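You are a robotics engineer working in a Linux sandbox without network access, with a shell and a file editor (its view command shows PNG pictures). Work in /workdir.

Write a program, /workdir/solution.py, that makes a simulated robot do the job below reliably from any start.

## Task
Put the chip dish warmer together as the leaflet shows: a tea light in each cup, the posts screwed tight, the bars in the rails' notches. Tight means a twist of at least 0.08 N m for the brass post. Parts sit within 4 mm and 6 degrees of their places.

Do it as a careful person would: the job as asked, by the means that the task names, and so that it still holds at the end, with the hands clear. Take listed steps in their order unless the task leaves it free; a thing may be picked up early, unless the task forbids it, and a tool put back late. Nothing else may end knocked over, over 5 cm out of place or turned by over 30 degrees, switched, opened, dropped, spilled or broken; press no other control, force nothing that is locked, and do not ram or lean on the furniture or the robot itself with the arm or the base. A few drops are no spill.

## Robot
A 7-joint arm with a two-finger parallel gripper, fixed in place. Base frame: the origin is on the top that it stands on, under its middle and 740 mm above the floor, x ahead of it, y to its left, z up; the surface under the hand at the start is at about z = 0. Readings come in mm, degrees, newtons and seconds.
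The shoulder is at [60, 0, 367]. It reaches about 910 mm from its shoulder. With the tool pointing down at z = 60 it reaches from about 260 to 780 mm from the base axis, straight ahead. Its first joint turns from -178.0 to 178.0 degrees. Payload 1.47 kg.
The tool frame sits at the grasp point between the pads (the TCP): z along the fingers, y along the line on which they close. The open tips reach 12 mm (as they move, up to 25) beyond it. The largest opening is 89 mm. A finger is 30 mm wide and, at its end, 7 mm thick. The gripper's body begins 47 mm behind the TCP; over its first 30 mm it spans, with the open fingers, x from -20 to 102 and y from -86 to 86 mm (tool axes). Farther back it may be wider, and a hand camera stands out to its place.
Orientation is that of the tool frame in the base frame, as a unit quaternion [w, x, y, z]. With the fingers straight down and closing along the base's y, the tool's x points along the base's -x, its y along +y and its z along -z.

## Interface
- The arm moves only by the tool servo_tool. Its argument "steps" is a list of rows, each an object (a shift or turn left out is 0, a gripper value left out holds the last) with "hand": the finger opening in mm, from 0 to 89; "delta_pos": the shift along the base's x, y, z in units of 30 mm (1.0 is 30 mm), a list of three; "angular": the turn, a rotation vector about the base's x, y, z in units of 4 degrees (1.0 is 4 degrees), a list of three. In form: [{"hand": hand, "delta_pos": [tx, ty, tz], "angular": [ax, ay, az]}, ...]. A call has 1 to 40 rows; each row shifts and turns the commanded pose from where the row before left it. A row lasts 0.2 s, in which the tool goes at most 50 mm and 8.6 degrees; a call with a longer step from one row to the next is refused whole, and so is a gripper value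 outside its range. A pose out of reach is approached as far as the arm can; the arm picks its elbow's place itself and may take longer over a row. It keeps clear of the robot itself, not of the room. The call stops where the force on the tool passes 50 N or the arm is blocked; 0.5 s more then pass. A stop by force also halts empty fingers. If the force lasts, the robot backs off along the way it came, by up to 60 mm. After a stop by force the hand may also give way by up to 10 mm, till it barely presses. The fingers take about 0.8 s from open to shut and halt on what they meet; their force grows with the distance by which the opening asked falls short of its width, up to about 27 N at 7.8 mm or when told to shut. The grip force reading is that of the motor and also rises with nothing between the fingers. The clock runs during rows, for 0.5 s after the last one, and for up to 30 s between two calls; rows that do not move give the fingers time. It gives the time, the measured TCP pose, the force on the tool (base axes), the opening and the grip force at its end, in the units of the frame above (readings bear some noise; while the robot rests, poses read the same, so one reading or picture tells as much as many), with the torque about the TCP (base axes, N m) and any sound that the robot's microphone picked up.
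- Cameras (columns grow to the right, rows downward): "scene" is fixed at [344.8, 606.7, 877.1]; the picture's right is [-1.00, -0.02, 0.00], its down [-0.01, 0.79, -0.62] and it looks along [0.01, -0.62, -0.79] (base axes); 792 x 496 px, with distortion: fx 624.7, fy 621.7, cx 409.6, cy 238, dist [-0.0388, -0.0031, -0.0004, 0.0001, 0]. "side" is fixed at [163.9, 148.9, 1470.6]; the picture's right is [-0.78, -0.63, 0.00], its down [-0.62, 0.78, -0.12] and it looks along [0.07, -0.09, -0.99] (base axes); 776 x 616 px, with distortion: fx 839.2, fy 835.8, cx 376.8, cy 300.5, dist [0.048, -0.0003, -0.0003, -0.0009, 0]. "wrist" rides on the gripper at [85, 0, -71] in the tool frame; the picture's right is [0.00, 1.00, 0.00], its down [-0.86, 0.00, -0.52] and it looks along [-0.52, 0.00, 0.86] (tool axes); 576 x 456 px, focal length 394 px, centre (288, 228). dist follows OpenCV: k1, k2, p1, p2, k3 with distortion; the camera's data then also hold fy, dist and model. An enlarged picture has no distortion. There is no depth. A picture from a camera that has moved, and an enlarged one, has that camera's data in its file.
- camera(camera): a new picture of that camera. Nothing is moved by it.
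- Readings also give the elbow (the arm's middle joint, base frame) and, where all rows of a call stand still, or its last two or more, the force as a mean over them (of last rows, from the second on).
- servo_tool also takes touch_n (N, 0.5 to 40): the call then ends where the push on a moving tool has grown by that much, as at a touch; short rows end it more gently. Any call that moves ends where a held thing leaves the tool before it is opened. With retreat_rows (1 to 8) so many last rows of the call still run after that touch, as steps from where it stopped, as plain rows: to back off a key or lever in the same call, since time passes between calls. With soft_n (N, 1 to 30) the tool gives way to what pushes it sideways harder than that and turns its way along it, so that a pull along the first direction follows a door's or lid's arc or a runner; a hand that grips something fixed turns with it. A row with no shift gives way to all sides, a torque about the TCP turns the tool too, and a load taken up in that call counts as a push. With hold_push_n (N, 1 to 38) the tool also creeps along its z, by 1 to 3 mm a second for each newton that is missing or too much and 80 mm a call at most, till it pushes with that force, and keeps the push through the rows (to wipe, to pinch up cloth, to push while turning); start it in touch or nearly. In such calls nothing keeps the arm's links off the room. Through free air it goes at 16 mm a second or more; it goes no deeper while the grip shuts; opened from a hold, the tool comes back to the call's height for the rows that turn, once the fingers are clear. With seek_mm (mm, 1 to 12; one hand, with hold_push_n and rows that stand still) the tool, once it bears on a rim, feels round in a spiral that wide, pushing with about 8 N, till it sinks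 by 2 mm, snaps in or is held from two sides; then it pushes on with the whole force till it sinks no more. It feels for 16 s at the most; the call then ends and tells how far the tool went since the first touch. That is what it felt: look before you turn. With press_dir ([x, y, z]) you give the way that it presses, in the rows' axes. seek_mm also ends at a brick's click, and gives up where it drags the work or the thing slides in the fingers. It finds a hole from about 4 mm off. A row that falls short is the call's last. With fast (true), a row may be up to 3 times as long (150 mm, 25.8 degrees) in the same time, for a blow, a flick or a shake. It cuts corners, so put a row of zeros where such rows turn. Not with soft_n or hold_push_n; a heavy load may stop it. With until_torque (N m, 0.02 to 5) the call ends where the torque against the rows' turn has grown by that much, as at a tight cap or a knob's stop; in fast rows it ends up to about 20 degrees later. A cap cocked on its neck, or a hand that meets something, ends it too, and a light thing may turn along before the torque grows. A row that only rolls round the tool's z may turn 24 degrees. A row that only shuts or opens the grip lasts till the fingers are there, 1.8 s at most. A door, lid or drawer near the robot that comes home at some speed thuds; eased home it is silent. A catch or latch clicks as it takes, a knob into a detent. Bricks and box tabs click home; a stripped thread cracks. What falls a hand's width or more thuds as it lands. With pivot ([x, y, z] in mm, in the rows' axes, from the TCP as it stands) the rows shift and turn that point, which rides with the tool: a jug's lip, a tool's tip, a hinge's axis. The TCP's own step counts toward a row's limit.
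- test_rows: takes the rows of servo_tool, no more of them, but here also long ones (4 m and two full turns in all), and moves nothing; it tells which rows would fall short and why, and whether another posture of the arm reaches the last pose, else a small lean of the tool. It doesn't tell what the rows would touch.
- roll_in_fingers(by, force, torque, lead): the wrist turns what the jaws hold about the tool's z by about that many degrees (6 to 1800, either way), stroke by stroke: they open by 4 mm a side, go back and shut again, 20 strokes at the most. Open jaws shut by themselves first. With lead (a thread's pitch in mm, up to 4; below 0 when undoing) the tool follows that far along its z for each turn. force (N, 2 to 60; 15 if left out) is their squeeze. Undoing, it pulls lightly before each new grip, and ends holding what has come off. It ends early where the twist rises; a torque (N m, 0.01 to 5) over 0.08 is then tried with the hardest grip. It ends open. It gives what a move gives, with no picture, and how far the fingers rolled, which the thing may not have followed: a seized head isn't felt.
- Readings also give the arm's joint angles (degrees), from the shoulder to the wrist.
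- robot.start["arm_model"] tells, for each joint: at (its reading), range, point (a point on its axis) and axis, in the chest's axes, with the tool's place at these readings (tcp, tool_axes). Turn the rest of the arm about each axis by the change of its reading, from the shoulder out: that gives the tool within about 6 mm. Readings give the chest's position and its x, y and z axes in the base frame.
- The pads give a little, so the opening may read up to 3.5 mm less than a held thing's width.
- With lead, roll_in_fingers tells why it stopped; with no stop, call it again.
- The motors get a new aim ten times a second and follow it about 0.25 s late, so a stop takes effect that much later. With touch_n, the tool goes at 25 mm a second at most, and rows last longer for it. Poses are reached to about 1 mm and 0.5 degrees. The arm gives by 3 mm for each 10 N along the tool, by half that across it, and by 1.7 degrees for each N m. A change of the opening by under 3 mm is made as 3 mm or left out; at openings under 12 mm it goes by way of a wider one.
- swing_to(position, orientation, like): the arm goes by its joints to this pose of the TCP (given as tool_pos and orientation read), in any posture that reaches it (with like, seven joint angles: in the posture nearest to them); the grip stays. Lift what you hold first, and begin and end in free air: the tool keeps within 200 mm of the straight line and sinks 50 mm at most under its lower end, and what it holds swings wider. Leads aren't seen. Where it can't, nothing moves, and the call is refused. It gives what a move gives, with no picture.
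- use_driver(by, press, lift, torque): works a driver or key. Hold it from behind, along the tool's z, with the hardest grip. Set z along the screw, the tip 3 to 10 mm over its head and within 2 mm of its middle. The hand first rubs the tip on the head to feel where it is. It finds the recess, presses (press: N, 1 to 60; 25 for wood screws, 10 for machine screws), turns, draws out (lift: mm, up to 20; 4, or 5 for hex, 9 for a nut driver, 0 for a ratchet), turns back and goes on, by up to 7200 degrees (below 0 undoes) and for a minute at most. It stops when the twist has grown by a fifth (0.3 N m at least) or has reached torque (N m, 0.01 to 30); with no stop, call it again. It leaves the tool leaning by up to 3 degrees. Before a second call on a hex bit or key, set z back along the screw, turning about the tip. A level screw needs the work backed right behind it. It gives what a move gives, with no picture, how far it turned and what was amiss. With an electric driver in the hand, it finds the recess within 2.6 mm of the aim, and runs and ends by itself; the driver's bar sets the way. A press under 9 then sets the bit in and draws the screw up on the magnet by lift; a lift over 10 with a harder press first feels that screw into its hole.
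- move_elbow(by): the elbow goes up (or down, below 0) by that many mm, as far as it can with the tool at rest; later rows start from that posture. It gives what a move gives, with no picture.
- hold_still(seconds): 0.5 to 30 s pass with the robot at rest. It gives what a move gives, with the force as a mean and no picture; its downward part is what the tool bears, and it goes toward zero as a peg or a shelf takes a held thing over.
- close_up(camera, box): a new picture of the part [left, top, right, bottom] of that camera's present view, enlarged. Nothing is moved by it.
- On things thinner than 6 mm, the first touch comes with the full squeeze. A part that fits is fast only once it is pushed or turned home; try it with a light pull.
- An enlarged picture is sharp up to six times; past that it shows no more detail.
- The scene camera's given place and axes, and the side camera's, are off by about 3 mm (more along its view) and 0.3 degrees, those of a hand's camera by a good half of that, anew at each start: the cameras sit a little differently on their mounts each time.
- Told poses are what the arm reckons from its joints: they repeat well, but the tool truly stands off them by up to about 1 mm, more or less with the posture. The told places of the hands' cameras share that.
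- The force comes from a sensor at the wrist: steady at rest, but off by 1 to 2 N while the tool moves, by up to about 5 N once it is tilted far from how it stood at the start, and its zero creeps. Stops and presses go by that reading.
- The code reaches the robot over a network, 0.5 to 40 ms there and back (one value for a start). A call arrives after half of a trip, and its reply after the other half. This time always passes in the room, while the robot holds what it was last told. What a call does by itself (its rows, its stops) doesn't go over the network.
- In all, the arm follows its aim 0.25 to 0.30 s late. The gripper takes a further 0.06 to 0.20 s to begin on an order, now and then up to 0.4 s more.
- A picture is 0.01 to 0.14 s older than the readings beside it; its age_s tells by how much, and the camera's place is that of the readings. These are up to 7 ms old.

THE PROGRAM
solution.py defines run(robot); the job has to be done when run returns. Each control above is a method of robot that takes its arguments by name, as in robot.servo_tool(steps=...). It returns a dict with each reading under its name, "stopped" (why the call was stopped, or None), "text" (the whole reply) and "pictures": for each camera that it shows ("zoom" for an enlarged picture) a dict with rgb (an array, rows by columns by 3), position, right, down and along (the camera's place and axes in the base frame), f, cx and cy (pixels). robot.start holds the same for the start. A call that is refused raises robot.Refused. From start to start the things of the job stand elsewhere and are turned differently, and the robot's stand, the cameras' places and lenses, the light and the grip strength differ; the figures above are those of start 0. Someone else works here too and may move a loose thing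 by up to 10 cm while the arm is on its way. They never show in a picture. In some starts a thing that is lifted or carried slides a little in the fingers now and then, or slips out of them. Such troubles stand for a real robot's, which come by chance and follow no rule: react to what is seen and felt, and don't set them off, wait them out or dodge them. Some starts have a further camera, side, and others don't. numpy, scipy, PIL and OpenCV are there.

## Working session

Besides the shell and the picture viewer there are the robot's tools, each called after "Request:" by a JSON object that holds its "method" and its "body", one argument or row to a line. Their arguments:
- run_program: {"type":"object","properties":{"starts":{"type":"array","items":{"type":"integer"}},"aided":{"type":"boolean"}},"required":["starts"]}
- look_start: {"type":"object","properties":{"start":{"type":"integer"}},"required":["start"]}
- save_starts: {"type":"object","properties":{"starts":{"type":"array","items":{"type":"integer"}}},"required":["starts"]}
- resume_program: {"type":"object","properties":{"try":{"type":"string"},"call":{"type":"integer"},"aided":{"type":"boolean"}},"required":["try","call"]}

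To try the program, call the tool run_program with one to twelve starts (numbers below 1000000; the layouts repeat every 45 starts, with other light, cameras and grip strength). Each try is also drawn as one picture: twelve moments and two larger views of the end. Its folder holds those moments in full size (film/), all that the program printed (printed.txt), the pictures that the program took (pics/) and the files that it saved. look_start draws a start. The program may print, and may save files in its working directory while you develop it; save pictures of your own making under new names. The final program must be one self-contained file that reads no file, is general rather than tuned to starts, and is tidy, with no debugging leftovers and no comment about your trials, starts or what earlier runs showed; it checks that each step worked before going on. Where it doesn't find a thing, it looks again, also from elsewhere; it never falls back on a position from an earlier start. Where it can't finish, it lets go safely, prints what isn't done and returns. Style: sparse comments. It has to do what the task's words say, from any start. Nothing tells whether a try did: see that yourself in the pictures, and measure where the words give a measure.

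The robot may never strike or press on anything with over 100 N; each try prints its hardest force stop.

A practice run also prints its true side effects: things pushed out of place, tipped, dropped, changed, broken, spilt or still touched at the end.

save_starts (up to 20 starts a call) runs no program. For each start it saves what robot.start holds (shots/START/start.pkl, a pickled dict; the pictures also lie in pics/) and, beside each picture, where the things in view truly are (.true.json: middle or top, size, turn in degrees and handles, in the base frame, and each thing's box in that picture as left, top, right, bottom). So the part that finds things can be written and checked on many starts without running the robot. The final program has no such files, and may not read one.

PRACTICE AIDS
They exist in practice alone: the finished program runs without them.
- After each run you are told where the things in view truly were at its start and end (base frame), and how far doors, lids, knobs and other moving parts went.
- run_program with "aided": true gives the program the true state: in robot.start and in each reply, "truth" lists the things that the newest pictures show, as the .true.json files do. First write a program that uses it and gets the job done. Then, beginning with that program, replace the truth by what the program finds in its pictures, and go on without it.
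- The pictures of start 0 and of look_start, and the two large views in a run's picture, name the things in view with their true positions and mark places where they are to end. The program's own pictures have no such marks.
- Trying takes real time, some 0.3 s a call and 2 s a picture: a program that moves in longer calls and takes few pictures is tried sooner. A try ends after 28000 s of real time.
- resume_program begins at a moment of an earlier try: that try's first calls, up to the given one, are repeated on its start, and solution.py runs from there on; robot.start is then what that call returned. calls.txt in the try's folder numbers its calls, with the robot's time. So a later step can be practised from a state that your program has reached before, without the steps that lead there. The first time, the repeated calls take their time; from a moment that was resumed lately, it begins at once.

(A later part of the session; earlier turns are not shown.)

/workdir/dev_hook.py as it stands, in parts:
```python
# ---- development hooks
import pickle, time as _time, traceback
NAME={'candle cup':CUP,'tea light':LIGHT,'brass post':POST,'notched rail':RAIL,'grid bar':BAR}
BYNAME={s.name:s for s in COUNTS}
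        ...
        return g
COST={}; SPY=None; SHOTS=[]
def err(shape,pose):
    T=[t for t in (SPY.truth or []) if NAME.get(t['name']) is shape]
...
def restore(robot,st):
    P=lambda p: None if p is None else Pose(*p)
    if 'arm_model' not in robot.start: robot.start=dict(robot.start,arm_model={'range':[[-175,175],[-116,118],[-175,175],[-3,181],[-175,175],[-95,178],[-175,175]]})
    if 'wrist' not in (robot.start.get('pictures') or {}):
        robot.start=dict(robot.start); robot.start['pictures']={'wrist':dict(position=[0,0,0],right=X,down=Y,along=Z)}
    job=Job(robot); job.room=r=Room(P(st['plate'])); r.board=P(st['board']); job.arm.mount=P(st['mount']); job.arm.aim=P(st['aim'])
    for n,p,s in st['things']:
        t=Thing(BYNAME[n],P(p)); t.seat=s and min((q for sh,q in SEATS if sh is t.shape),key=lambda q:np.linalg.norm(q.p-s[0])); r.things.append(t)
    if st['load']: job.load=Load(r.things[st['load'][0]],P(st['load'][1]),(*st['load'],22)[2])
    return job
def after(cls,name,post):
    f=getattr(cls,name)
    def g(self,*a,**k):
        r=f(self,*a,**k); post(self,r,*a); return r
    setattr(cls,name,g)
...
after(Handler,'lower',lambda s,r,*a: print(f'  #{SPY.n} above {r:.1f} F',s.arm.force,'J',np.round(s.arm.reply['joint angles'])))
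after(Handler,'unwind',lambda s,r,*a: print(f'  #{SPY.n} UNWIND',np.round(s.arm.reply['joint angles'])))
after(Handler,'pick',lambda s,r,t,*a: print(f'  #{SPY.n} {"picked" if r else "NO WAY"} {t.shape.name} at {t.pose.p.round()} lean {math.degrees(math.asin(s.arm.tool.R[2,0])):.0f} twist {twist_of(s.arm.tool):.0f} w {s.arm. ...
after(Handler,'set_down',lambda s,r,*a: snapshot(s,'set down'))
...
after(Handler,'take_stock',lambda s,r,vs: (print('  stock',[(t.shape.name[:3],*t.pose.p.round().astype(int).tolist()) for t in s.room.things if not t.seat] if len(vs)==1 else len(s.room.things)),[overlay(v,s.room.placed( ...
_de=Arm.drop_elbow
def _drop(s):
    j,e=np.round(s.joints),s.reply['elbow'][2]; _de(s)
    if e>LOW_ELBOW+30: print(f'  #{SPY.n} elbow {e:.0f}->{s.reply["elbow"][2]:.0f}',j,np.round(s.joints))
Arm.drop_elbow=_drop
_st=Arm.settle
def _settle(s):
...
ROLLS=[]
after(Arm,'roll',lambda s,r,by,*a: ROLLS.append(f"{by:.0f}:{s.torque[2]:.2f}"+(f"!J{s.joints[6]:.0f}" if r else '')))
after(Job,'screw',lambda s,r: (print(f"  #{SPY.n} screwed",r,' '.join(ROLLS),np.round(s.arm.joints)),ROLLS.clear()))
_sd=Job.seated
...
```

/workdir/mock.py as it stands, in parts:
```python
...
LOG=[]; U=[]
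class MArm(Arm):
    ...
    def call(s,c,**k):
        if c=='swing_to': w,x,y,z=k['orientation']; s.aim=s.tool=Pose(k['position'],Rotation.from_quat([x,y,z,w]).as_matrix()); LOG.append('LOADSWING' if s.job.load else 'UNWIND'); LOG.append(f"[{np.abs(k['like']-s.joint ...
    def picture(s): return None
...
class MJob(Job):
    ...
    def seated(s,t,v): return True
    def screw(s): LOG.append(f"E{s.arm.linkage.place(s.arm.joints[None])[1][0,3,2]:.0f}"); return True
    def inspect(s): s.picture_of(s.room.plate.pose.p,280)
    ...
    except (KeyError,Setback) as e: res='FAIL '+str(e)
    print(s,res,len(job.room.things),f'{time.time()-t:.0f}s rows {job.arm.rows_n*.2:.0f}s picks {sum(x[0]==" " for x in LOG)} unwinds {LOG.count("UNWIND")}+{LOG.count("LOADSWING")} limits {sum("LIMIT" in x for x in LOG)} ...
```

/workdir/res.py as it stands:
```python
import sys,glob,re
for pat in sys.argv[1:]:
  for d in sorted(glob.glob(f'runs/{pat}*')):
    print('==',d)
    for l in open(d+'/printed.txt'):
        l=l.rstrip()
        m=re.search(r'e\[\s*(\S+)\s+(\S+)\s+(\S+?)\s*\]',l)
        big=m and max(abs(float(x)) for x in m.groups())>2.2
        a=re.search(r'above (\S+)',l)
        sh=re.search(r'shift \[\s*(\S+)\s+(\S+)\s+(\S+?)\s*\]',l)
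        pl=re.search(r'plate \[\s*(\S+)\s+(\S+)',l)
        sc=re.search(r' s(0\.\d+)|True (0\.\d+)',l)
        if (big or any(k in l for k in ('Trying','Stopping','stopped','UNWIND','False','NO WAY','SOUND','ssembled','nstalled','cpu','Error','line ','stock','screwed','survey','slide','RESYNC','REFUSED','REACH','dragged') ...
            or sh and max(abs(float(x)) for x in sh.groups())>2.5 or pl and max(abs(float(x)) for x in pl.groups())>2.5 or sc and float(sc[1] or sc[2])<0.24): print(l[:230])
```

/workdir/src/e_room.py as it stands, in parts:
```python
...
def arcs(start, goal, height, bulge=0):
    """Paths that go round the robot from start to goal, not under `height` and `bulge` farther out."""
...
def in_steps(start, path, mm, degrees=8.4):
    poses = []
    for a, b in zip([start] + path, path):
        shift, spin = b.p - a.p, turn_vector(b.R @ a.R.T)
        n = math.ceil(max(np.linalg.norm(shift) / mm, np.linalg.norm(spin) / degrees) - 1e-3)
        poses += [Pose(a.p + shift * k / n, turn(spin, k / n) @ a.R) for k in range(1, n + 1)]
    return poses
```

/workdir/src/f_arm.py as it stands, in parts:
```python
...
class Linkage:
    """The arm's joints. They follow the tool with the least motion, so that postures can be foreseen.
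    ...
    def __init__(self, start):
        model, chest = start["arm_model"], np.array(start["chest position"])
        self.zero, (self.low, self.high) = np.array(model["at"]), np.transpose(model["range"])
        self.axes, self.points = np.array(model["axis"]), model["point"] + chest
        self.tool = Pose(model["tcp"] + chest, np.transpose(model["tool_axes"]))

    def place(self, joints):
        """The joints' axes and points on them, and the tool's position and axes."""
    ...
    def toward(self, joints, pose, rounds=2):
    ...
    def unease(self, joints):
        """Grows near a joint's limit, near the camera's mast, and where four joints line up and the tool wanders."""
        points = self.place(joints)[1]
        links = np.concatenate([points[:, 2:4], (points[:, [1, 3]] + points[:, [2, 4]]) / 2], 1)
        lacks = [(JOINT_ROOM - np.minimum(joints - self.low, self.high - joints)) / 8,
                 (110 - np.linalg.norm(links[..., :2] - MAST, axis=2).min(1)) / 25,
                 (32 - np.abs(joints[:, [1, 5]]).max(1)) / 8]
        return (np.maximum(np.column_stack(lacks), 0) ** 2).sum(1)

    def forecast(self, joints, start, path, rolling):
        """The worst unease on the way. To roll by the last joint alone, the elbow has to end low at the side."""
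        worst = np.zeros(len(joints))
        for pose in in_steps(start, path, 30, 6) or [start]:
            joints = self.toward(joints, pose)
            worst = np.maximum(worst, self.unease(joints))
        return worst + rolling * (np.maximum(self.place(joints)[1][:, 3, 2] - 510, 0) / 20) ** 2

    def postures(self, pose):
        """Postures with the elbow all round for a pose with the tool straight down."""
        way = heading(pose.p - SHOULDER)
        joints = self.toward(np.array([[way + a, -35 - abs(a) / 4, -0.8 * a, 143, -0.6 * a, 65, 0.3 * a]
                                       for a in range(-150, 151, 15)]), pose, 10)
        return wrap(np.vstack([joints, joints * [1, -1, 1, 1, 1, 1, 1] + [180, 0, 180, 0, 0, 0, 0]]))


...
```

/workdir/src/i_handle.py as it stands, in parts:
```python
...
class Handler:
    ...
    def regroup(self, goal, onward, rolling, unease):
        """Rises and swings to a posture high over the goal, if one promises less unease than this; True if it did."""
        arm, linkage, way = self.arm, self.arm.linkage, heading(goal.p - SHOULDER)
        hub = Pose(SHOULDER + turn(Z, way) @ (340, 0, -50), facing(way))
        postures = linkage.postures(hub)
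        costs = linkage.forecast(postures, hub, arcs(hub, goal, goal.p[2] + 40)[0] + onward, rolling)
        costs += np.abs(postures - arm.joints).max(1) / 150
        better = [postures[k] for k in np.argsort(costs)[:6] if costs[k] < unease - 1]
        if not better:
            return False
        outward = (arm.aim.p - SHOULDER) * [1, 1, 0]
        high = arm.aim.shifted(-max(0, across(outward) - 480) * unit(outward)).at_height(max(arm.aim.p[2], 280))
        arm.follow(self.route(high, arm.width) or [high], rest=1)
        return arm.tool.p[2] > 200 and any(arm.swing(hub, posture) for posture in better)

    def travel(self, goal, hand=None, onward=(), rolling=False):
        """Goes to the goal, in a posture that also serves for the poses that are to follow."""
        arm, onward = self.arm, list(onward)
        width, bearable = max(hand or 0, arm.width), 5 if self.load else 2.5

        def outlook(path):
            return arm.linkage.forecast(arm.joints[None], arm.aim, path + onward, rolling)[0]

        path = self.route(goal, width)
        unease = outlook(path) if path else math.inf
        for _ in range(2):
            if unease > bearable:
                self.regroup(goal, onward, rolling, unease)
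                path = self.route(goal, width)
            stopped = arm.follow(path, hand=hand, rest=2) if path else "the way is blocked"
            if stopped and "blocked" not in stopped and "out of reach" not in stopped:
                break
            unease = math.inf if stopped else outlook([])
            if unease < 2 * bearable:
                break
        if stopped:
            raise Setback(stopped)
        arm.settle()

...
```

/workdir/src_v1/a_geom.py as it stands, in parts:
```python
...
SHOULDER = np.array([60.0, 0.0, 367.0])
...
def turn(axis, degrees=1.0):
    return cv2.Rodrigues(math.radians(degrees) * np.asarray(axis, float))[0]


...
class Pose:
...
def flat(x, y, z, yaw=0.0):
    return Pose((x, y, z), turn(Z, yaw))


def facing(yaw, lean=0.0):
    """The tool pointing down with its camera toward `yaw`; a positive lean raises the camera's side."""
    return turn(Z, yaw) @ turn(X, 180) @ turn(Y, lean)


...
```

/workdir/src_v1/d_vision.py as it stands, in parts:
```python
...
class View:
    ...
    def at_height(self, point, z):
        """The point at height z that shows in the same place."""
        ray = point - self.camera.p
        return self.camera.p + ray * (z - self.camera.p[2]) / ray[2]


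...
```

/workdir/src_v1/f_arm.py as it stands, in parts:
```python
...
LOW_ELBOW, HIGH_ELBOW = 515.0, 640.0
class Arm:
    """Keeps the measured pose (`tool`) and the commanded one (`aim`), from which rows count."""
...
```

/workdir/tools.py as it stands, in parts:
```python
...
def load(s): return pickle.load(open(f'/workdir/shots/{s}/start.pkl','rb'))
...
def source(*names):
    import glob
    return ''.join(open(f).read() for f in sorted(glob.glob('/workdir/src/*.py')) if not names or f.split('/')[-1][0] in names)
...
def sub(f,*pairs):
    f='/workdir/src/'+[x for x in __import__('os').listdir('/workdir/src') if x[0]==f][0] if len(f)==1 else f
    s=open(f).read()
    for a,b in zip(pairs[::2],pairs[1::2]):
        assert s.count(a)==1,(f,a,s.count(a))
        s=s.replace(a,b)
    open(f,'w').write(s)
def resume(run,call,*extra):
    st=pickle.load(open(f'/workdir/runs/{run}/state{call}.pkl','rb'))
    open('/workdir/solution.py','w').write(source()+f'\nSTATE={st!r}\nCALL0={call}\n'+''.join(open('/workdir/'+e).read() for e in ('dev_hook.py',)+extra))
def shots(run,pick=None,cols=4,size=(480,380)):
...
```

```bash
cd /workdir && python3 - <<'E'
from tools import *
sub('dev_hook.py',
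"import pickle, time as _time, traceback\n",
"import pickle, time as _time, traceback, builtins\nLOGF=[]\ndef print(*a,**k):\n    if SPY is None: return builtins.print(*a,**k)\n    if not LOGF: LOGF.append(open('log.txt','a',buffering=1))\n    builtins.print(*a,file=LOGF[0])\n    if str(a[0])[:6] in ('Trying','Stoppi','All as','Not in'): builtins.print(f'#{SPY.n}',*a)\n",
"""    if 'arm_model' not in robot.start: robot.start=dict(robot.start,arm_model={'range':[[-175,175],[-116,118],[-175,175],[-3,181],[-175,175],[-95,178],[-175,175]]})
""","""    if 'arm_model' not in robot.start: robot.start=dict(robot.start,**ARM0)
""",
"after(Handler,'unwind',lambda s,r,*a: print(f'  #{SPY.n} UNWIND',np.round(s.arm.reply['joint angles'])))\n",
"""_sw=Arm.swing
def _swing(s,goal,like):
    j,t=s.joints,SPY.t; r=_sw(s,goal,like); print(f'  #{SPY.n} SWING',r,j.round(),'->',s.joints.round(),'off',np.abs(s.joints-like).max().round(),f'{SPY.t-t:.0f}s w{s.width:.0f}'); return r
Arm.swing=_swing
_fo=Arm.follow
def _follow(s,path,*a,**k):
    q=s.joints[None]
    for p in in_steps(s.aim,path,30,6): q=s.linkage.toward(q,p)
    j=s.joints; r=_fo(s,path,*a,**k)
    if np.abs(q[0]-s.joints).max()>15 and not r: print(f'  #{SPY.n} MISPREDICT',j.round(),'->',s.joints.round(),'foreseen',q[0].round())
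    return r
Arm.follow=_follow
""",
"""_de=Arm.drop_elbow
def _drop(s):
    j,e=np.round(s.joints),s.reply['elbow'][2]; _de(s)
    if e>LOW_ELBOW+30: print(f'  #{SPY.n} elbow {e:.0f}->{s.reply["elbow"][2]:.0f}',j,np.round(s.joints))
Arm.drop_elbow=_drop
""","",
"""' '.join(ROLLS),np.round(s.arm.joints))""","""' '.join(ROLLS),np.round(s.arm.joints),'elbow',round(s.arm.reply['elbow'][2]))""")
st=load(0)
s=open('dev_hook.py').read()
s=s.replace("COST={}; SPY=None; SHOTS=[]","COST={}; SPY=None; SHOTS=[]\nARM0="+repr({'arm_model':st['arm_model'],'chest position':st['chest position']}))
open('dev_hook.py','w').write(s)
print(st['arm_model'])
s=open('res.py').read()
s=s.replace("for l in open(d+'/printed.txt'):","for l in open((glob.glob(d+'/log.txt')+[d+'/printed.txt'])[0]):").replace("'UNWIND'","'SWING','MISPRED'")
open('res.py','w').write(s)
E
ls runs | tail -12; python3 mock.py 0 20 ; cat runs/040_*70*/printed.txt | tail -30
```

```text
{'at': [83.47, -43.63, -62.46, 126.07, -38.42, 80.31, -143.16], 'range': [[-175.0, 175.0], [-116.0, 118.0], [-175.0, 175.0], [-3.0, 181.0], [-175.0, 175.0], [-95.0, 178.0], [-175.0, 175.0]], 'point': [[60.0, 0.0, 0.0], [60.0, 0.0, 0.0], [37.0, -200.9, 212.1], [85.3, -188.7, 228.9], [392.5, -18.7, 231.1], [392.5, -18.7, 231.1], [453.4, 26.8, 134.1]], 'axis': [[0.0, 0.0, 1.0], [-0.9935, 0.1137, 0.0], [-0.0784, -0.6855, 0.7238], [-0.3865, 0.6902, 0.6118], [0.789, 0.591, -0.1683], [-0.5996, 0.8003, -0.001], [0.0006, -0.0008, -1.0]], 'slides': [False, False, False, False, False, False, False], 'tcp': [453.5, 26.7, -15.7], 'tool_axes': [[-1.0, 0.0, -0.0006], [0.0, 1.0, -0.0008], [0.0006, -0.0008, -1.0]]}
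038_start113
038_start55
039_start64
039_start70
039_start78
040_start115
040_start65
040_start66
040_start72
040_start73
040_start94
041_start73
0 ok 16 18s rows 286s picks 25 unwinds 7+4 limits 0 U [1.6 1.7 2.3] UNWIND[104] drag(81,t-57,c15) drag(23,t-31,c15) SLIDE cup(l0,t3)>l0,t0,o15 cup(l0,t14)>l0,t51,o15 cup(l0,t8)>l0,t40,o15 tea(l0,t-2)>l0,t-5,o15 tea(l0,t-8)>l0,t-7,o15 tea(l0,t0)>l0,t-3,o15UNWIND[250] pos(l-35,t-68)>l55,t-46,o15UNWIND[99] pos(l0,t2)LOADSWING[101]E543>l0,t-4,o15 pos(l50,t28)>l-40,t16,o15UNWIND[110] pos(l0,t2)LOADSWING[36]E548>l0,t3,o15 pos(l-0,t-31)>l-0,t-34,o15 pos(l55,t-35)>l-35,t-5,o15UNWIND[55] pos(l0,t-5)LOADSWING[71]E542>l0,t4,o15 pos(l-10,t22)>l-10,t45,o15UNWIND[213] pos(l55,t47)>l-35,t16,o15 pos(l0,t2)LOADSWING[109]E549>l0,t-2,o15UNWIND[167] rai(l0,t-56)>l0,t-90,o15 rai(l-30,t-60)>l-30,t-88,o15 bar(l0,t53)>l0,t6,o15 bar(l0,t59)>l0,t-5,o15 bar(l-10,t45)>l-10,t16,o15 bar(l-20,t33)>l-20,t-15,o15
20 ok 16 17s rows 304s picks 25 unwinds 9+3 limits 0 U [5.3 5.8 5.9] UNWIND[94] drag(71,t-68,c15)UNWIND[81] drag(46,t-20,c1) SLIDEUNWIND[38] cup(l0,t-7)>l0,t-6,o15UNWIND[175] cup(l0,t1)>l0,t30,o15 cup(l10,t2)>l10,t13,o15 tea(l0,t5)>l0,t-3,o15 tea(l0,t6)>l0,t12,o15 tea(l0,t27)>l0,t6,o15UNWIND[29] pos(l55,t15)>l-35,t16,o15UNWIND[69] pos(l0,t2)E529>l0,t6,o15 pos(l10,t29)>l10,t18,o15 pos(l-30,t18)LOADSWING[105]>l60,t14,o15UNWIND[130] pos(l0,t-1)LOADSWING[36]E550>l0,t-6,o15 pos(l10,t-12)>l10,t-14,o15 pos(l55,t-14)>l-35,t-13,o15UNWIND[59] pos(l0,t2)LOADSWING[60]E540>l0,t6,o15 pos(l-35,t45)>l55,t-49,o15 pos(l0,t-2)E497>l0,t1,o15 rai(l0,t-79)>l0,t64,o15 rai(l0,t-81)>l0,t54,o15 bar(l-20,t27)>l-20,t-26,o15 bar(l-20,t8)>l-20,t-34,o15 bar(l-20,t-14)>l-20,t-18,o15UNWIND[178] bar(l-10,t38)>l-10,t-39,o15cat: 'runs/040_*70*/printed.txt': No such file or directory
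```

```bash
cd /workdir && cat > t20.py <<'E'
from tools import *
G={}; exec(source(),G); globals().update(G)
np.set_printoptions(suppress=True,linewidth=200)
L=Linkage(load(0))
for r,way in ((240,-10),(300,-50),(400,10)):
    hub=Pose(SHOULDER+turn(Z,way)@(340,0,-50),facing(way))
    goal=Pose((*(SHOULDER+turn(Z,way)@(r,0,0))[:2],75),facing(way))
    Q=L.postures(hub)[:21]
    q=Q
    for p in in_steps(hub,arcs(hub,goal,goal.p[2]+40)[0],30,6): q=L.toward(q,p)
    print(r,way)
    for k in range(0,21,1):
        j=q[k:k+1]; rng=[j[0]]; u=[]
        for sgn in (1,-1):
            jj=j; 
            for a in np.linspace(0,sgn*120-j[0,6],20)[1:]:
                jj=L.toward(jj,goal*flat(0,0,0,a)); u.append(L.unease(jj)[0])
            rng.append(jj[0])
        print(' ',Q[k].round(),j[0].round(),'E',L.place(j)[1][0,3].round(),'u',L.unease(j).round(1),'roll',np.ptp(rng,axis=0).round(),round(max(u),1))
E
python3 t20.py
```

```text
240 -10
  [  21.  150. -164. -178.  -86. -158.   75.] [  69.  149.  -84. -210.  -47. -136.  124.] E [162. 118. 114.] u [821.2] roll [ 30.  28.  45.   5.  42.  11. 195.] 941.8
  [-79. -50.  56. 140.  40.  78. -36.] [-90. -37. 103. 166.  84.  36. -56.] E [110. 185. 595.] u [0.] roll [  4.  12.   2.   0.   5.  11. 238.] 0.0
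  [-81. -52.  57. 139.  42.  79. -37.] [-88. -42. 102. 166.  86.  41. -56.] E [104. 206. 577.] u [0.] roll [  2.   7.   1.   0.   3.   7. 239.] 0.0
  [-83. -54.  57. 139.  44.  81. -39.] [-86. -48. 102. 166.  89.  47. -57.] E [ 96. 229. 554.] u [0.] roll [  1.   2.   0.   0.   1.   2. 240.] 0.0
  [-82. -54.  57. 139.  43.  81. -39.] [-87. -46. 102. 166.  88.  45. -57.] E [ 98. 222. 562.] u [0.] roll [  1.   4.   0.   0.   1.   4. 240.] 0.0
  [-77. -48.  55. 140.  39.  77. -35.] [-92. -31. 105. 166.  81.  30. -55.] E [117. 161. 611.] u [0.] roll [  8.  17.   5.   1.   9.  17. 236.] 0.9
  [-69. -40.  50. 141.  32.  71. -28.] [-104.   -4.  104.  173.   32.    7.  -21.] E [117.  19. 659.] u [9.8] roll [ 50.  16.  42.   6.  52.  14. 203.] 11.8
  [-56. -33.  40. 142.  23.  67. -20.] [-65.   0.  55. 175.   1.   5.  -1.] E [112.  -9. 660.] u [11.6] roll [ 47.   9.  35.   5.  55.   5. 211.] 12.1
  [-41. -28.  28. 142.  14.  64. -13.] [-45.   1.  32. 175.  -5.   4.   3.] E [116. -15. 659.] u [12.] roll [ 44.   3.  34.   2.  31.   2. 219.] 12.2
  [-26. -26.  14. 143.   7.  63.  -6.] [-27.   2.  15. 174.  -5.   4.   3.] E [120. -15. 658.] u [12.2] roll [ 38.   1.  32.   1.  20.   0. 227.] 12.3
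  [-10. -25.  -0. 143.  -0.  62.  -0.] [-10.   2.  -0. 174.   0.   4.  -0.] E [122. -11. 658.] u [12.3] roll [ 36.   0.  30.   0.  16.   0. 229.] 12.3
  [  6. -26. -14. 143.  -7.  63.   6.] [  7.   2. -15. 174.   5.   4.  -3.] E [121.  -6. 658.] u [12.2] roll [ 38.   1.  32.   1.  20.   0. 227.] 12.3
  [ 21. -28. -28. 142. -14.  64.  13.] [ 25.   1. -32. 175.   6.   4.  -3.] E [118.  -5. 659.] u [12.] roll [ 44.   3.  34.   2.  31.   2. 219.] 12.2
  [ 36. -33. -40. 142. -23.  67.  20.] [ 45.   0. -55. 175.  -1.   5.   1.] E [112.  -9. 660.] u [11.6] roll [ 47.   9.  35.   5.  55.   5. 211.] 12.1
  [ 49. -40. -50. 141. -32.  71.  28.] [  84.   -4. -105.  173.  -32.    7.   21.] E [107. -37. 659.] u [9.8] roll [ 50.  16.  42.   6.  52.  14. 203.] 11.8
  [ 57. -48. -55. 140. -39.  77.  35.] [  72.  -31. -105.  166.  -81.   30.   55.] E [  58. -171.  611.] u [0.] roll [  8.  17.   5.   1.   9.  17. 236.] 0.9
  [ 62. -54. -57. 139. -43.  81.  39.] [  67.  -46. -102.  166.  -88.   45.   57.] E [  20. -222.  562.] u [0.] roll [  1.   4.   0.   0.   1.   4. 240.] 0.0
  [ 63. -54. -57. 139. -44.  81.  39.] [  66.  -48. -102.  166.  -89.   47.   57.] E [  15. -227.  554.] u [0.] roll [  1.   2.   0.   0.   1.   2. 240.] 0.0
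  [ 61. -52. -57. 139. -42.  79.  37.] [  68.  -42. -102.  166.  -86.   41.   56.] E [  31. -209.  578.] u [0.] roll [  2.   7.   1.   0.   3.   7. 239.] 0.0
  [ 59. -50. -56. 140. -40.  78.  36.] [  70.  -37. -103.  166.  -84.   36.   56.] E [  44. -191.  595.] u [0.] roll [  4.  12.   2.   0.   5.  11. 238.] 0.0
  [ -38.  104. -156. -162.  -47.  132.  -56.] [ -68. -317.   73. -204.  100. -401.  626.] E [ 184. -176.  572.] u [6741.6] roll [  7.  20.   5.   1.   9.  20. 743.] 6386.0
300 -50
  [179.  93.  37.  91. -41. -69. 128.] [ 261.  557. -463.  788. 2033. -253. -628.] E [21. 82. 84.] u [70270.7] roll [730. 372. 863. 176. 229. 376. 659.] 97325.7
  [-119.  -50.   56.  140.   40.   78.  -36.] [-144.  -38.  110.  155.   77.   36.  -53.] E [247.  73. 587.] u [0.] roll [ 11.  20.   9.   1.  12.  19. 235.] 0.0
  [-121.  -52.   57.  139.   42.   79.  -37.] [-142.  -42.  108.  155.   79.   41.  -54.] E [256.  89. 572.] u [0.] roll [  7.  17.   6.   1.   9.  16. 237.] 0.0
  [-123.  -54.   57.  139.   44.   81.  -39.] [-140.  -48.  106.  155.   83.   46.  -55.] E [267. 109. 551.] u [0.] roll [  4.  12.   3.   0.   6.  11. 239.] 0.0
  [-122.  -54.   57.  139.   43.   81.  -39.] [-140.  -46.  107.  155.   82.   44.  -55.] E [264. 103. 558.] u [0.] roll [  5.  13.   4.   0.   7.  13. 238.] 0.0
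  [-117.  -48.   55.  140.   39.   77.  -35.] [-147.  -33.  113.  156.   73.   32.  -52.] E [236.  55. 601.] u [0.] roll [ 15.  23.  13.   2.  17.  22. 232.] 1.1
  [-109.  -40.   50.  141.   32.   71.  -28.] [-172.  -16.  133.  159.   49.   15.  -36.] E [178. -22. 640.] u [11.6] roll [ 42.  21.  35.   5.  40.  20. 212.] 31.7
  [-96. -33.  40. 142.  23.  67. -20.] [-101.   13.   41.  160.  -42.   13.   31.] E [  74. -111.  643.] u [5.4] roll [ 47.  18.  39.   5.  43.  17. 209.] 7.5
  [-81. -28.  28. 142.  14.  64. -13.] [-85.  11.  28. 162. -29.  10.  21.] E [ 93. -97. 647.] u [7.2] roll [ 52.  10.  42.   4.  45.   9. 207.] 8.3
  [-66. -26.  14. 143.   7.  63.  -6.] [-67.   9.  14. 162. -14.   9.  10.] E [109. -84. 648.] u [8.2] roll [ 53.   4.  42.   2.  44.   3. 208.] 8.5
  [-50. -25.  -0. 143.  -0.  62.  -0.] [-50.   9.  -0. 163.   0.   9.  -0.] E [122. -74. 649.] u [8.5] roll [ 53.   1.  42.   1.  43.   1. 209.] 8.5
  [-34. -26. -14. 143.  -7.  63.   6.] [-33.   9. -14. 162.  14.   9. -10.] E [135. -63. 648.] u [8.2] roll [ 53.   4.  42.   2.  44.   3. 208.] 8.5
  [-19. -28. -28. 142. -14.  64.  13.] [-15.  11. -28. 161.  29.  10. -21.] E [150. -49. 647.] u [7.2] roll [ 52.  10.  42.   4.  45.   9. 207.] 8.3
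  [ -4. -33. -40. 142. -23.  67.  20.] [  1.  13. -41. 160.  42.  13. -31.] E [167. -33. 643.] u [5.4] roll [ 47.  18.  39.   5.  43.  17. 209.] 7.5
  [  9. -40. -50. 141. -32.  71.  28.] [  72.  -16. -133.  159.  -49.   15.   36.] E [  61. -120.  640.] u [4.2] roll [ 42.  21.  35.   5.  40.  20. 212.] 6.7
  [ 17. -48. -55. 140. -39.  77.  35.] [  47.  -33. -113.  156.  -73.   32.   52.] E [ -25. -163.  601.] u [0.] roll [ 15.  23.  13.   2.  17.  22. 232.] 0.8
  [ 22. -54. -57. 139. -43.  81.  39.] [  40.  -46. -107.  155.  -82.   44.   55.] E [ -77. -183.  558.] u [0.] roll [  5.  13.   4.   0.   7.  13. 238.] 0.0
  [ 23. -54. -57. 139. -44.  81.  39.] [  40.  -48. -106.  155.  -83.   46.   55.] E [ -84. -185.  551.] u [0.] roll [  4.  12.   3.   0.   6.  11. 239.] 0.0
  [ 21. -52. -57. 139. -42.  79.  37.] [  42.  -42. -108.  155.  -79.   41.   54.] E [ -62. -178.  572.] u [0.] roll [  7.  17.   6.   1.   9.  16. 237.] 0.0
  [ 19. -50. -56. 140. -40.  78.  36.] [  44.  -38. -110.  155.  -77.   36.   53.] E [ -44. -171.  588.] u [0.] roll [ 11.  20.   9.   1.  13.  19. 235.] 0.0
  [ -29. -100.  131.   32.  -48.  138.  -65.] [-533.  513. 1144. 1240. -140. -579. 2909.] E [-45. -60.  95.] u [160623.6] roll [  28.   87.   14.    6.   50.   78. 3001.] 149802.6
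400 10
  [  76.  152.  168. -157.   17. -163.  -22.] [ 771. 1105. 1044.  501. 1839. -337.  -29.] E [186. 108. 614.] u [81793.7] roll [ 43.  19.  40.   5.  43.  19. 210.] 83260.7
  [-59. -50.  56. 140.  40.  78. -36.] [-102.  -44.  119.  137.   68.   41.  -47.] E [152. 207. 561.] u [0.] roll [ 16.  23.  17.   2.  20.  22. 230.] 0.0
  [-61. -52.  57. 139.  42.  79. -37.] [-100.  -47.  116.  137.   71.   44.  -48.] E [147. 219. 549.] u [0.] roll [ 13.  22.  14.   2.  17.  21. 233.] 0.0
  [-63. -54.  57. 139.  44.  81. -39.] [-97. -52. 113. 136.  74.  49. -50.] E [140. 235. 532.] u [0.] roll [  9.  19.  11.   1.  13.  18. 235.] 0.0
  [-62. -54.  57. 139.  43.  81. -39.] [-98. -50. 114. 137.  73.  47. -49.] E [142. 230. 538.] u [0.] roll [ 10.  20.  12.   1.  14.  19. 234.] 0.0
  [-57. -48.  55. 140.  39.  77. -35.] [-105.  -41.  121.  137.   65.   38.  -45.] E [158. 194. 571.] u [0.] roll [ 19.  24.  21.   3.  23.  24. 228.] 0.0
  [-49. -40.  50. 141.  32.  71. -28.] [-121.  -29.  137.  140.   48.   26.  -35.] E [180. 132. 605.] u [0.2] roll [ 36.  23.  35.   5.  38.  22. 215.] 1.3
  [-36. -33.  40. 142.  23.  67. -20.] [-36.  27.  40. 140. -44.  25.  32.] E [217. -72. 609.] u [0.4] roll [ 39.  21.  37.   5.  41.  21. 213.] 1.6
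  [-21. -28.  28. 142.  14.  64. -13.] [-20.  22.  26. 142. -29.  20.  21.] E [214. -32. 620.] u [1.4] roll [ 48.  13.  43.   4.  48.  13. 206.] 2.3
  [ -6. -26.  14. 143.   7.  63.  -6.] [ -5.  20.  13. 143. -14.  18.  10.] E [210.  -1. 624.] u [2.2] roll [ 53.   6.  45.   2.  50.   6. 203.] 2.4
  [ 10. -25.   0. 143.   0.  62.   0.] [ 10.  20.   0. 143.  -0.  17.   0.] E [206.  26. 626.] u [2.4] roll [ 54.   2.  46.   1.  51.   2. 202.] 2.4
  [ 26. -26. -14. 143.  -7.  63.   6.] [ 25.  20. -13. 143.  14.  18. -10.] E [200.  52. 624.] u [2.2] roll [ 52.   6.  45.   2.  50.   6. 203.] 2.4
  [ 41. -28. -28. 142. -14.  64.  13.] [ 40.  22. -26. 142.  29.  20. -21.] E [194.  83. 620.] u [1.4] roll [ 48.  13.  43.   4.  48.  13. 206.] 2.3
  [ 56. -33. -40. 142. -23.  67.  20.] [ 56.  27. -40. 140.  44.  25. -32.] E [183. 121. 609.] u [0.4] roll [ 39.  21.  37.   5.  41.  21. 213.] 1.6
  [ 69. -40. -50. 141. -32.  71.  28.] [ 141.  -29. -137.  140.  -48.   26.   35.] E [218. -83. 605.] u [0.2] roll [ 36.  23.  35.   5.  38.  22. 215.] 2.2
  [ 77. -48. -55. 140. -39.  77.  35.] [ 125.  -41. -121.  137.  -65.   38.   45.] E [ 218. -149.  571.] u [0.] roll [ 19.  24.  21.   3.  23.  24. 228.] 0.0
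  [ 82. -54. -57. 139. -43.  81.  39.] [ 118.  -50. -114.  137.  -73.   47.   49.] E [ 216. -188.  538.] u [0.] roll [ 10.  20.  12.   1.  14.  19. 234.] 0.0
  [ 83. -54. -57. 139. -44.  81.  39.] [ 117.  -52. -113.  136.  -74.   49.   50.] E [ 215. -193.  532.] u [0.] roll [  9.  19.  11.   1.  13.  18. 235.] 0.0
  [ 81. -52. -57. 139. -42.  79.  37.] [ 120.  -47. -116.  137.  -71.   44.   48.] E [ 217. -176.  549.] u [0.] roll [ 13.  22.  14.   2.  17.  21. 233.] 0.0
  [ 79. -50. -56. 140. -40.  78.  36.] [ 122.  -44. -119.  137.  -68.   41.   47.] E [ 218. -162.  561.] u [0.] roll [ 16.  23.  17.   2.  20.  22. 230.] 0.0
  [  89.  145.    4. -103. -143.  124.  -82.] [ 69. 127.  73. -95. -53. 107. -25.] E [ 92. 228. 178.] u [145.1] roll [  9.  24.  21.   1.  26.  15. 231.] 157.1
```

```bash
cd /workdir && python3 - <<'E'
from tools import *
sub('f',
'''        """The worst unease on the way. To roll by the last joint alone, the elbow has to end low at the side."""''',
'''        """The worst unease on the way. To roll by the last joint alone, the arm has to end well bent."""''',
"        return worst + rolling * (np.maximum(self.place(joints)[1][:, 3, 2] - 510, 0) / 20) ** 2",
"        return worst + rolling * (np.maximum(46 - np.abs(joints[:, [1, 5]]).max(1), 0) / 5) ** 2",
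"""        joints = self.toward(np.array([[way + a, -35 - abs(a) / 4, -0.8 * a, 143, -0.6 * a, 65, 0.3 * a]
                                       for a in range(-150, 151, 15)]), pose, 10)""",
"""        guesses = [[way + a, -25 - a * a / 170, -0.8 * a, 140, -0.6 * a, 62 + a * a / 260, a / 2]
                   for a in range(-100, 101, 10)]
        joints = self.toward(np.array(guesses), pose, 10)""")
sub('i',"5 if self.load else 2.5","9 if self.load else 2.5",
".at_height(max(arm.aim.p[2], 280))",".at_height(max(arm.aim.p[2], hub.p[2]))")
sub('mock.py','''LOG.append(f"E{s.arm.linkage.place(s.arm.joints[None])[1][0,3,2]:.0f}")''','''LOG.append(f"E{np.abs(s.arm.joints[[1,5]]).max():.0f}")''',
"U {np.sort(U)[-3:].round(1)}'","U {np.sort(U)[-3:].round(1)} {[x for x in LOG if x[0]==chr(69)]}'")
E
python3 t20.py | head -22; (python3 mock.py 0 20 &  python3 mock.py 25 1; wait)
```

```text
240 -10
  [-100.  -78.   58.  136.   58.  102.  -53.] [-77. -87. 102. 166. 101.  85. -54.] E [ 44. 297. 369.] u [0.] roll [  4.  17.   2.   1.   6.  17. 237.] 0.0
  [-94. -70.  59. 137.  54.  94. -49.] [-80. -76. 101. 166.  98.  74. -55.] E [ 59. 291. 428.] u [0.] roll [  3.  12.   1.   0.   4.  12. 239.] 0.0
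  [-88. -61.  59. 138.  49.  87. -44.] [-83. -62. 101. 166.  93.  60. -57.] E [ 78. 267. 497.] u [0.] roll [  1.   5.   0.   0.   2.   5. 240.] 0.0
  [-81. -52.  57. 139.  42.  79. -37.] [-88. -42. 102. 166.  86.  41. -56.] E [103. 208. 576.] u [0.] roll [  2.   7.   1.   0.   3.   7. 240.] 0.0
  [-72. -43.  52. 140.  34.  73. -31.] [-105.  -13.  113.  169.   64.   14.  -45.] E [130.  73. 647.] u [5.] roll [ 30.  27.  22.   5.  36.  25. 217.] 9.4
  [-62. -36.  45. 141.  27.  69. -24.] [-78.  -1.  71. 175.   8.   5.  -5.] E [111.  -2. 660.] u [11.3] roll [ 46.  11.  44.   6.  67.   6. 210.] 12.0
  [-52. -31.  37. 142.  20.  66. -18.] [-58.   0.  47. 175.  -2.   5.   1.] E [113. -12. 660.] u [11.7] roll [ 47.   7.  35.   4.  47.   4. 213.] 12.1
  [-41. -28.  28. 142.  14.  64. -12.] [-44.   1.  32. 175.  -6.   4.   3.] E [116. -15. 659.] u [12.] roll [ 44.   3.  34.   2.  30.   2. 220.] 12.2
  [-30. -26.  18. 142.   9.  63.  -8.] [-32.   2.  20. 174.  -5.   4.   3.] E [119. -16. 658.] u [12.1] roll [ 40.   1.  33.   1.  22.   1. 225.] 12.3
  [-20. -25.   9. 143.   4.  62.  -4.] [-21.   2.  10. 174.  -3.   4.   2.] E [121. -14. 658.] u [12.2] roll [ 37.   1.  31.   0.  18.   0. 228.] 12.3
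  [-10. -25.  -0. 143.  -0.  62.  -0.] [-10.   2.  -0. 174.   0.   4.  -0.] E [122. -11. 658.] u [12.3] roll [ 36.   0.  30.   0.  16.   0. 229.] 12.3
  [  0. -25.  -9. 143.  -4.  62.   4.] [  1.   2. -10. 174.   3.   4.  -2.] E [122.  -8. 658.] u [12.2] roll [ 37.   1.  31.   0.  18.   0. 228.] 12.3
  [ 10. -26. -18. 142.  -9.  63.   8.] [ 12.   2. -20. 174.   5.   4.  -3.] E [121.  -5. 658.] u [12.1] roll [ 40.   1.  33.   1.  22.   1. 225.] 12.3
  [ 21. -28. -28. 142. -14.  64.  12.] [ 24.   1. -32. 175.   6.   4.  -3.] E [118.  -5. 659.] u [12.] roll [ 44.   3.  34.   2.  30.   2. 219.] 12.2
  [ 32. -31. -37. 142. -20.  66.  18.] [ 38.   0. -47. 175.   2.   5.  -1.] E [114.  -7. 660.] u [11.7] roll [ 47.   7.  35.   4.  47.   4. 213.] 12.1
  [ 42. -36. -45. 141. -27.  69.  24.] [ 58.  -1. -71. 175.  -8.   5.   5.] E [109. -15. 660.] u [11.3] roll [ 46.  11.  44.   6.  67.   6. 210.] 12.0
  [ 52. -43. -52. 140. -34.  73.  31.] [  85.  -13. -113.  169.  -64.   14.   45.] E [100. -92. 647.] u [5.] roll [ 30.  27.  22.   5.  36.  25. 217.] 9.4
  [ 61. -52. -57. 139. -42.  79.  37.] [  68.  -42. -102.  166.  -86.   41.   56.] E [  30. -210.  576.] u [0.] roll [  2.   7.   1.   0.   3.   7. 240.] 0.0
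  [ 68. -61. -59. 138. -49.  87.  44.] [  63.  -62. -101.  166.  -93.   60.   57.] E [ -14. -257.  497.] u [0.] roll [  1.   5.   0.   0.   2.   5. 240.] 0.0
  [ 74. -70. -59. 137. -54.  94.  49.] [  60.  -76. -101.  166.  -98.   74.   55.] E [ -41. -273.  428.] u [0.] roll [  3.  12.   1.   0.   4.  12. 239.] 0.0
  [ 80. -78. -58. 136. -58. 102.  53.] [  57.  -87. -102.  166. -101.   85.   54.] E [ -57. -274.  369.] u [0.] roll [  4.  17.   2.   1.   6.  17. 237.] 0.0
25 ok 16 12s rows 259s picks 21 unwinds 3+0 limits 0 U [0.  1.4 2. ] ['E60', 'E75', 'E54', 'E69'] UNWIND[105] cup(l0,t2)>l0,t-5,o15 cup(l0,t5)>l0,t4,o15 cup(l20,t3)>l20,t-2,o15 tea(l0,t-6)>l0,t-10,o15 tea(l10,t6)>l10,t10,o15 tea(l20,t-3)>l20,t-8,o15 pos(l50,t24)>l-40,t-63,o15 pos(l0,t-5)E60>l0,t-5,o15 pos(l55,t-38)>l-35,t-39,o15UNWIND[71] pos(l0,t4)E75>l0,t-2,o15 pos(l55,t-30)>l-35,t-39,o15 pos(l0,t4)E54>l0,t4,o15 pos(l30,t50)>l30,t19,o15 pos(l-30,t18)>l60,t-42,o15UNWIND[125] pos(l0,t4)E69>l0,t7,o15 rai(l0,t92)>l0,t50,o15 rai(l0,t93)>l0,t37,o15 bar(l-10,t-5)>l-10,t-43,o15 bar(l-10,t10)>l-10,t-49,o15 bar(l-10,t24)>l-10,t-36,o15 bar(l-10,t-18)>l-10,t-51,o15
0 ok 16 16s rows 278s picks 25 unwinds 4+0 limits 0 U [0.  0.8 1.1] ['E59', 'E38', 'E69', 'E68'] UNWIND[105] drag(81,t-57,c15) drag(23,t-31,c15) SLIDE cup(l0,t3)>l0,t0,o15 cup(l0,t14)>l0,t51,o15 cup(l0,t8)>l0,t40,o15 tea(l0,t-2)>l0,t-5,o15 tea(l0,t-8)>l0,t-7,o15 tea(l0,t0)>l0,t-3,o15UNWIND[252] pos(l-35,t-68)>l55,t-46,o15 pos(l0,t2)E59>l0,t-4,o15 pos(l50,t28)>l-40,t16,o15 pos(l0,t2)E38>l0,t3,o15 pos(l-0,t-31)>l-0,t-34,o15 pos(l55,t-35)>l-35,t-5,o15UNWIND[58] pos(l0,t-5)E69>l0,t4,o15 pos(l-10,t22)>l-10,t45,o15 pos(l55,t47)>l-35,t16,o15UNWIND[149] pos(l0,t2)E68>l0,t-2,o15 rai(l0,t-56)>l0,t-90,o15 rai(l-30,t-60)>l-30,t-88,o15 bar(l0,t53)>l0,t6,o15 bar(l0,t59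)>l0,t-5,o15 bar(l-10,t45)>l-10,t16,o15 bar(l-20,t33)>l-20,t-15,o15
1 ok 16 18s rows 280s picks 25 unwinds 6+0 limits 0 U [0.  0.2 0.2] ['E63', 'E56', 'E55', 'E70'] UNWIND[105] drag(61,t-45,c15) drag(30,t-61,c2) SLIDE cup(l0,t3)>l0,t2,o15 cup(l0,t-6)>l0,t-50,o15 cup(l0,t5)>l0,t46,o15 tea(l0,t0)>l0,t-3,o15 tea(l0,t-4)>l0,t4,o15 tea(l0,t4)>l0,t-13,o15UNWIND[254] pos(l55,t26)>l-35,t15,o15 pos(l0,t1)E63>l0,t-5,o15 pos(l-35,t29)>l55,t50,o15 pos(l0,t2)E56>l0,t0,o15 pos(l-0,t-33)>l-0,t-35,o15 pos(l55,t-36)>l-35,t-5,o15UNWIND[53] pos(l0,t-6)E55>l0,t4,o15UNWIND[98] pos(l-0,t-44)>l-0,t-39,o15 pos(l55,t-39)>l-35,t-9,o15UNWIND[134] pos(l0,t6)E70>l0,t-1,o15 rai(l0,t-49)>l0,t-90,o15 rai(l-30,t-54)>l-30,t-89,o15 bar(l0,t53)>l0,t5,o15 bar(l0,t59)>l0,t-6,o15 bar(l0,t63)>l0,t17,o15UNWIND[21] bar(l0,t44)>l0,t-17,o15
20 ok 16 20s rows 292s picks 25 unwinds 4+1 limits 0 U [3.4 4.1 4.5] ['E63', 'E56', 'E46', 'E58'] UNWIND[99] drag(71,t-68,c15) drag(46,t-20,c1) SLIDE cup(l0,t-7)>l0,t-6,o15UNWIND[171] cup(l0,t1)>l0,t30,o15 cup(l10,t2)>l10,t13,o15 tea(l0,t5)>l0,t-3,o15 tea(l0,t6)>l0,t12,o15 tea(l0,t27)>l0,t6,o15 pos(l55,t15)>l-35,t16,o15 pos(l0,t2)E63>l0,t6,o15 pos(l10,t29)>l10,t18,o15 pos(l-30,t18)LOADSWING[104]>l60,t14,o15UNWIND[135] pos(l0,t-1)E56>l0,t-6,o15 pos(l10,t-12)>l10,t-14,o15 pos(l55,t-14)>l-35,t-13,o15 pos(l0,t2)E46>l0,t6,o15 pos(l-35,t45)>l55,t-49,o15 pos(l0,t-2)E58>l0,t1,o15 rai(l0,t-79)>l0,t64,o15 rai(l0,t-81)>l0,t54,o15 bar(l-20,t27)>l-20,t-26,o15 bar(l-20,t8)>l-20,t-34,o15 bar(l-20,t-14)>l-20,t-18,o15UNWIND[56] bar(l-10,t38)>l-10,t-39,o15Exception ignored on flushing sys.stdout:
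BrokenPipeError: [Errno 32] Broken pipe
```

```bash
cd /workdir && python3 - <<'E'
from tools import *
sub('f',"""(32 - np.abs(joints[:, [1, 5]]).max(1)) / 8]""","""(32 - np.abs(joints[:, [1, 5]]).max(1)) / 8, (440 - points[:, 3, 2]) / 30]""",
'''"""Grows near a joint's limit, near the camera's mast, and where four joints line up and the tool wanders."""''',
'''"""Grows near a joint's limit or the camera's mast, where four joints line up, and with the elbow low."""''')
E
(python3 mock.py 0 1 2 3 4 5 6 7 8 9 10 11 12 13 14 15 16 17 18 19 20 21 22 > m1.txt 2>&1 &) ; cat t11.py; ls runs/040_start72 | head -30; grep -n "post" runs/040_start72/printed.txt | head -30; du -sh runs; df -h . | tail -1
```

```text
from tools import *
G={}; exec(source(),G); globals().update(G)
import time,sys
NAME={'candle cup':CUP,'tea light':LIGHT,'brass post':POST,'notched rail':RAIL,'grid bar':BAR}
def plate_of(s):
    if s in (1,16,32,37,38): return flat(226.3,-127.3,24,45)
    return {8:flat(250,220,24,90),20:flat(250,220,24,90),23:flat(250,120,24,90),25:flat(320,-250,24,0)}.get(s,flat(261.6,-92,24,45))
def room_of(s):
    room=Room(plate_of(s)); seen=set()
    for t in truth(s):
        sh=NAME[t['name']]; R=turn(Z,t['yaw'])
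        if sh is BAR: R=turn(Z,t['yaw']+90)@turn(X,t['tilt'])
        if sh is POST: R=turn(Z,t['yaw']+90)@turn(Y,90 if t['tilt']>45 else 0)
        p=np.array(t['centre'],float)
        if t['tilt'] not in (0,90): p[2]=10-(sh.corners@R[2]).min()
        room.things.append(Thing(sh,Pose(p,R)))
    return room
if __name__=='__main__':
  for s in map(int,sys.argv[1:]):
    room=room_of(s); t=time.time(); pose,bl=plate_shift(room)
    line=f'{s} '
    if pose:
        line+=f"shift {room.plate.pose.local(pose.p)[:2].round()} {wrap(heading(pose.R[:,0])-heading(room.board.R[:,0])):.0f} r {[round(across(p-SHOULDER)) for p in pose([(x,y,0) for x,y in STUDS])]} st {min(STAND.distance(pose((x,y,60))) for x,y in STUDS):.0f} {[b.shape.name for b in bl]} {time.time()-t:.1f}s"
        for b in bl:
            pl=free_places(room,b,away_from=pose); c,tool,w=best_grasp(room,b,pl); line+=f' reloc {c:.1f}'
            if tool: b.pose=best_release(room,b,tool.inv()*b.pose,w[0],pl,tool)[1]
        room.move_plate(pose)
    print(line); line=''
    seats=[(CUP,flat(x,0,7)) for x in RINGS]+[(LIGHT,flat(x,0,14.5)) for x in RINGS]+[(POST,flat(x,y,32.5)) for x,y in STUDS]+[(RAIL,flat(0,y,58)) for y in (-56,56)]+[(BAR,flat(x,0,65.7,90)) for x in NOTCHES]
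    for sh,seat in seats:
        t=time.time(); opts=[]
        for th in room.loose(sh):
            ok=upright(th.pose); pl=turned_places(sh,room.plate.pose*seat) if ok else free_places(room,th) if sh is POST else free_places(room,th,turn(X,90))
            opts.append((*best_grasp(room,th,pl),th,ok))
        if not opts: line+=' [none]'; continue
        c,tool,w,th,ok=min(opts,key=first)
        line+=f" {sh.name[:3]}{c:.0f}"+(f"(l{math.degrees(math.asin(tool.R[2,0])):.0f},t{twist_of(tool):.0f},o{w[1]-w[0]})" if tool else '')+(f'{time.time()-t:.0f}s' if time.time()-t>2 else '')
        th.seat=seat; th.pose=room.plate.pose*seat
    print('   ',line)
calls.txt
film
film.png
o0011_0.jpg
o0011_1.jpg
o0011_2.jpg
o0011_3.jpg
o0011_4.jpg
o0011_5.jpg
o0015_6.jpg
o0020_7.jpg
o0025_8.jpg
o0034_9.jpg
o0036_10.jpg
o0041_11.jpg
o0046_12.jpg
o0048_13.jpg
o0054_14.jpg
o0059_15.jpg
o0066_16.jpg
o0066_17.jpg
o0068_18.jpg
o0072_19.jpg
o0079_20.jpg
o0081_21.jpg
o0085_22.jpg
o0092_23.jpg
o0094_24.jpg
o0098_25.jpg
o0105_26.jpg
61:  #118 refit post e[ 0.4  0.1 -0.3] tilt 90/90 s0.51 f0.94
62:  #120 picked post at [485. 237.  21.] lean 55 twist 18 w 21.1 Fz -2.4
63:  #122 load post shift [0.1 0.1 0.1] [-0. -0.  0.] e[ 0.1 -0.5  0.2] tilt 0/1 w 21.1 s0.66 f0.69
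66:  #127 refit post e[ 0.4 -0.4 -0.5] tilt 0/0 s0.49 f0.94
67:  #130 picked post at [407. 186.  43.] lean 0 twist 2 w 21.8 Fz -2.0
68:  #132 load post shift [-0.3 -0.  -0. ] [-0.  0. -0.] e[-0.3  0.1  0.3] tilt 0/0 w 21.8 s0.51 f0.89
72:  #155 seated post True 0.49 [-0.1 -0.4  0.3] [-0.  -0.  -0.1] e[-1.   0.3 -0.6] tilt 0/0
74:  #157 refit post e[-0.4 -0.2 -0.3] tilt 90/90 s0.50 f0.91
75:  #159 picked post at [324. 266.  11.] lean 55 twist -35 w 21.1 Fz -1.6
76:  #161 load post shift [-0.2 -0.  -0.1] [ 0.  0. -0.] e[ 0.2 -0.8 -0.1] tilt 1/1 w 21.1 s0.75 f0.83
79:  #166 refit post e[ 0.  -0.2 -0.5] tilt 0/0 s0.49 f0.94
80:  #169 picked post at [408. 187.  43.] lean 0 twist 2 w 21.8 Fz -1.5
83:  #176 load post shift [-0.2 -0.   0. ] [-0. -0. -0.] e[-1.  -0.4 -0.4] tilt 0/0 w 21.8 s0.43 f0.88
88:  #198 seated post True 0.47 [-1.8  2.   0.7] [-0.3  0.2 -0.3] e[ 2.4  0.7 -0.6] tilt 0/0
90:  #200 refit post e[ 9.4 -9.6  2.1] tilt 76/105 s0.41 f0.86
91:  #202 picked post at [315. 157.  17.] lean -21 twist -77 w 21.5 Fz -2.0
92:  #204 load post shift [-0.3 -0.1 -0.1] [-0. -0. -0.] e[ 1.6 -0.3 12.4] tilt 0/179 w 21.5 s0.30 f0.95
94:  #208 load post shift [ 1.2  0.  -1.8] [-0.4 -0.4 -0.6] e[ 0.2  0.4 14.5] tilt 1/179 w 21.5 s0.34 f0.94
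98:  #218 refit post e[-8.5 -6.3 -0.5] tilt 0/180 s0.26 f0.95
99:  #220 refit post e[-7.2 -5.1 -0.2] tilt 4/180 s0.31 f0.94
100:  #222 picked post at [399. 182.  43.] lean 4 twist 2 w 21.8 Fz -2.0
101:  #224 load post shift [0.1 0.1 0.4] [-0.7 -3.6 -0. ] e[-6.6  5.3  0.9] tilt 4/176 w 21.8 s0.33 f0.95
105:Trying again: the post won't tighten.
109:  #237 refit post e[ 0.5 -0.5 -0.2] tilt 90/90 s0.51 f0.98
110:  #239 picked post at [355.  98.  21.] lean -0 twist 80 w 21.5 Fz -1.6
111:  #241 load post shift [-0.2  0.1 -0.2] [-0.  -0.1  0. ] e[-0.6  0.3 -0.1] tilt 90/90 w 21.5 s0.47 f0.90
114:  #246 refit post e[-0.2  0.1 -0.1] tilt 90/90 s0.48 f0.93
115:  #248 picked post at [435.  74.  21.] lean -35 twist 5 w 21.1 Fz -1.6
116:  #250 load post shift [-0.   0.   0.1] [0. 0. 0.] e[-0.1  0.6  0.7] tilt 0/0 w 21.1 s0.39 f0.98
119:  #255 refit post e[ 0.2 -0.2 -0.5] tilt 0/0 s0.51 f0.93
1.4G	runs
/dev/vda        252G  3.1G   79G   4% /
```

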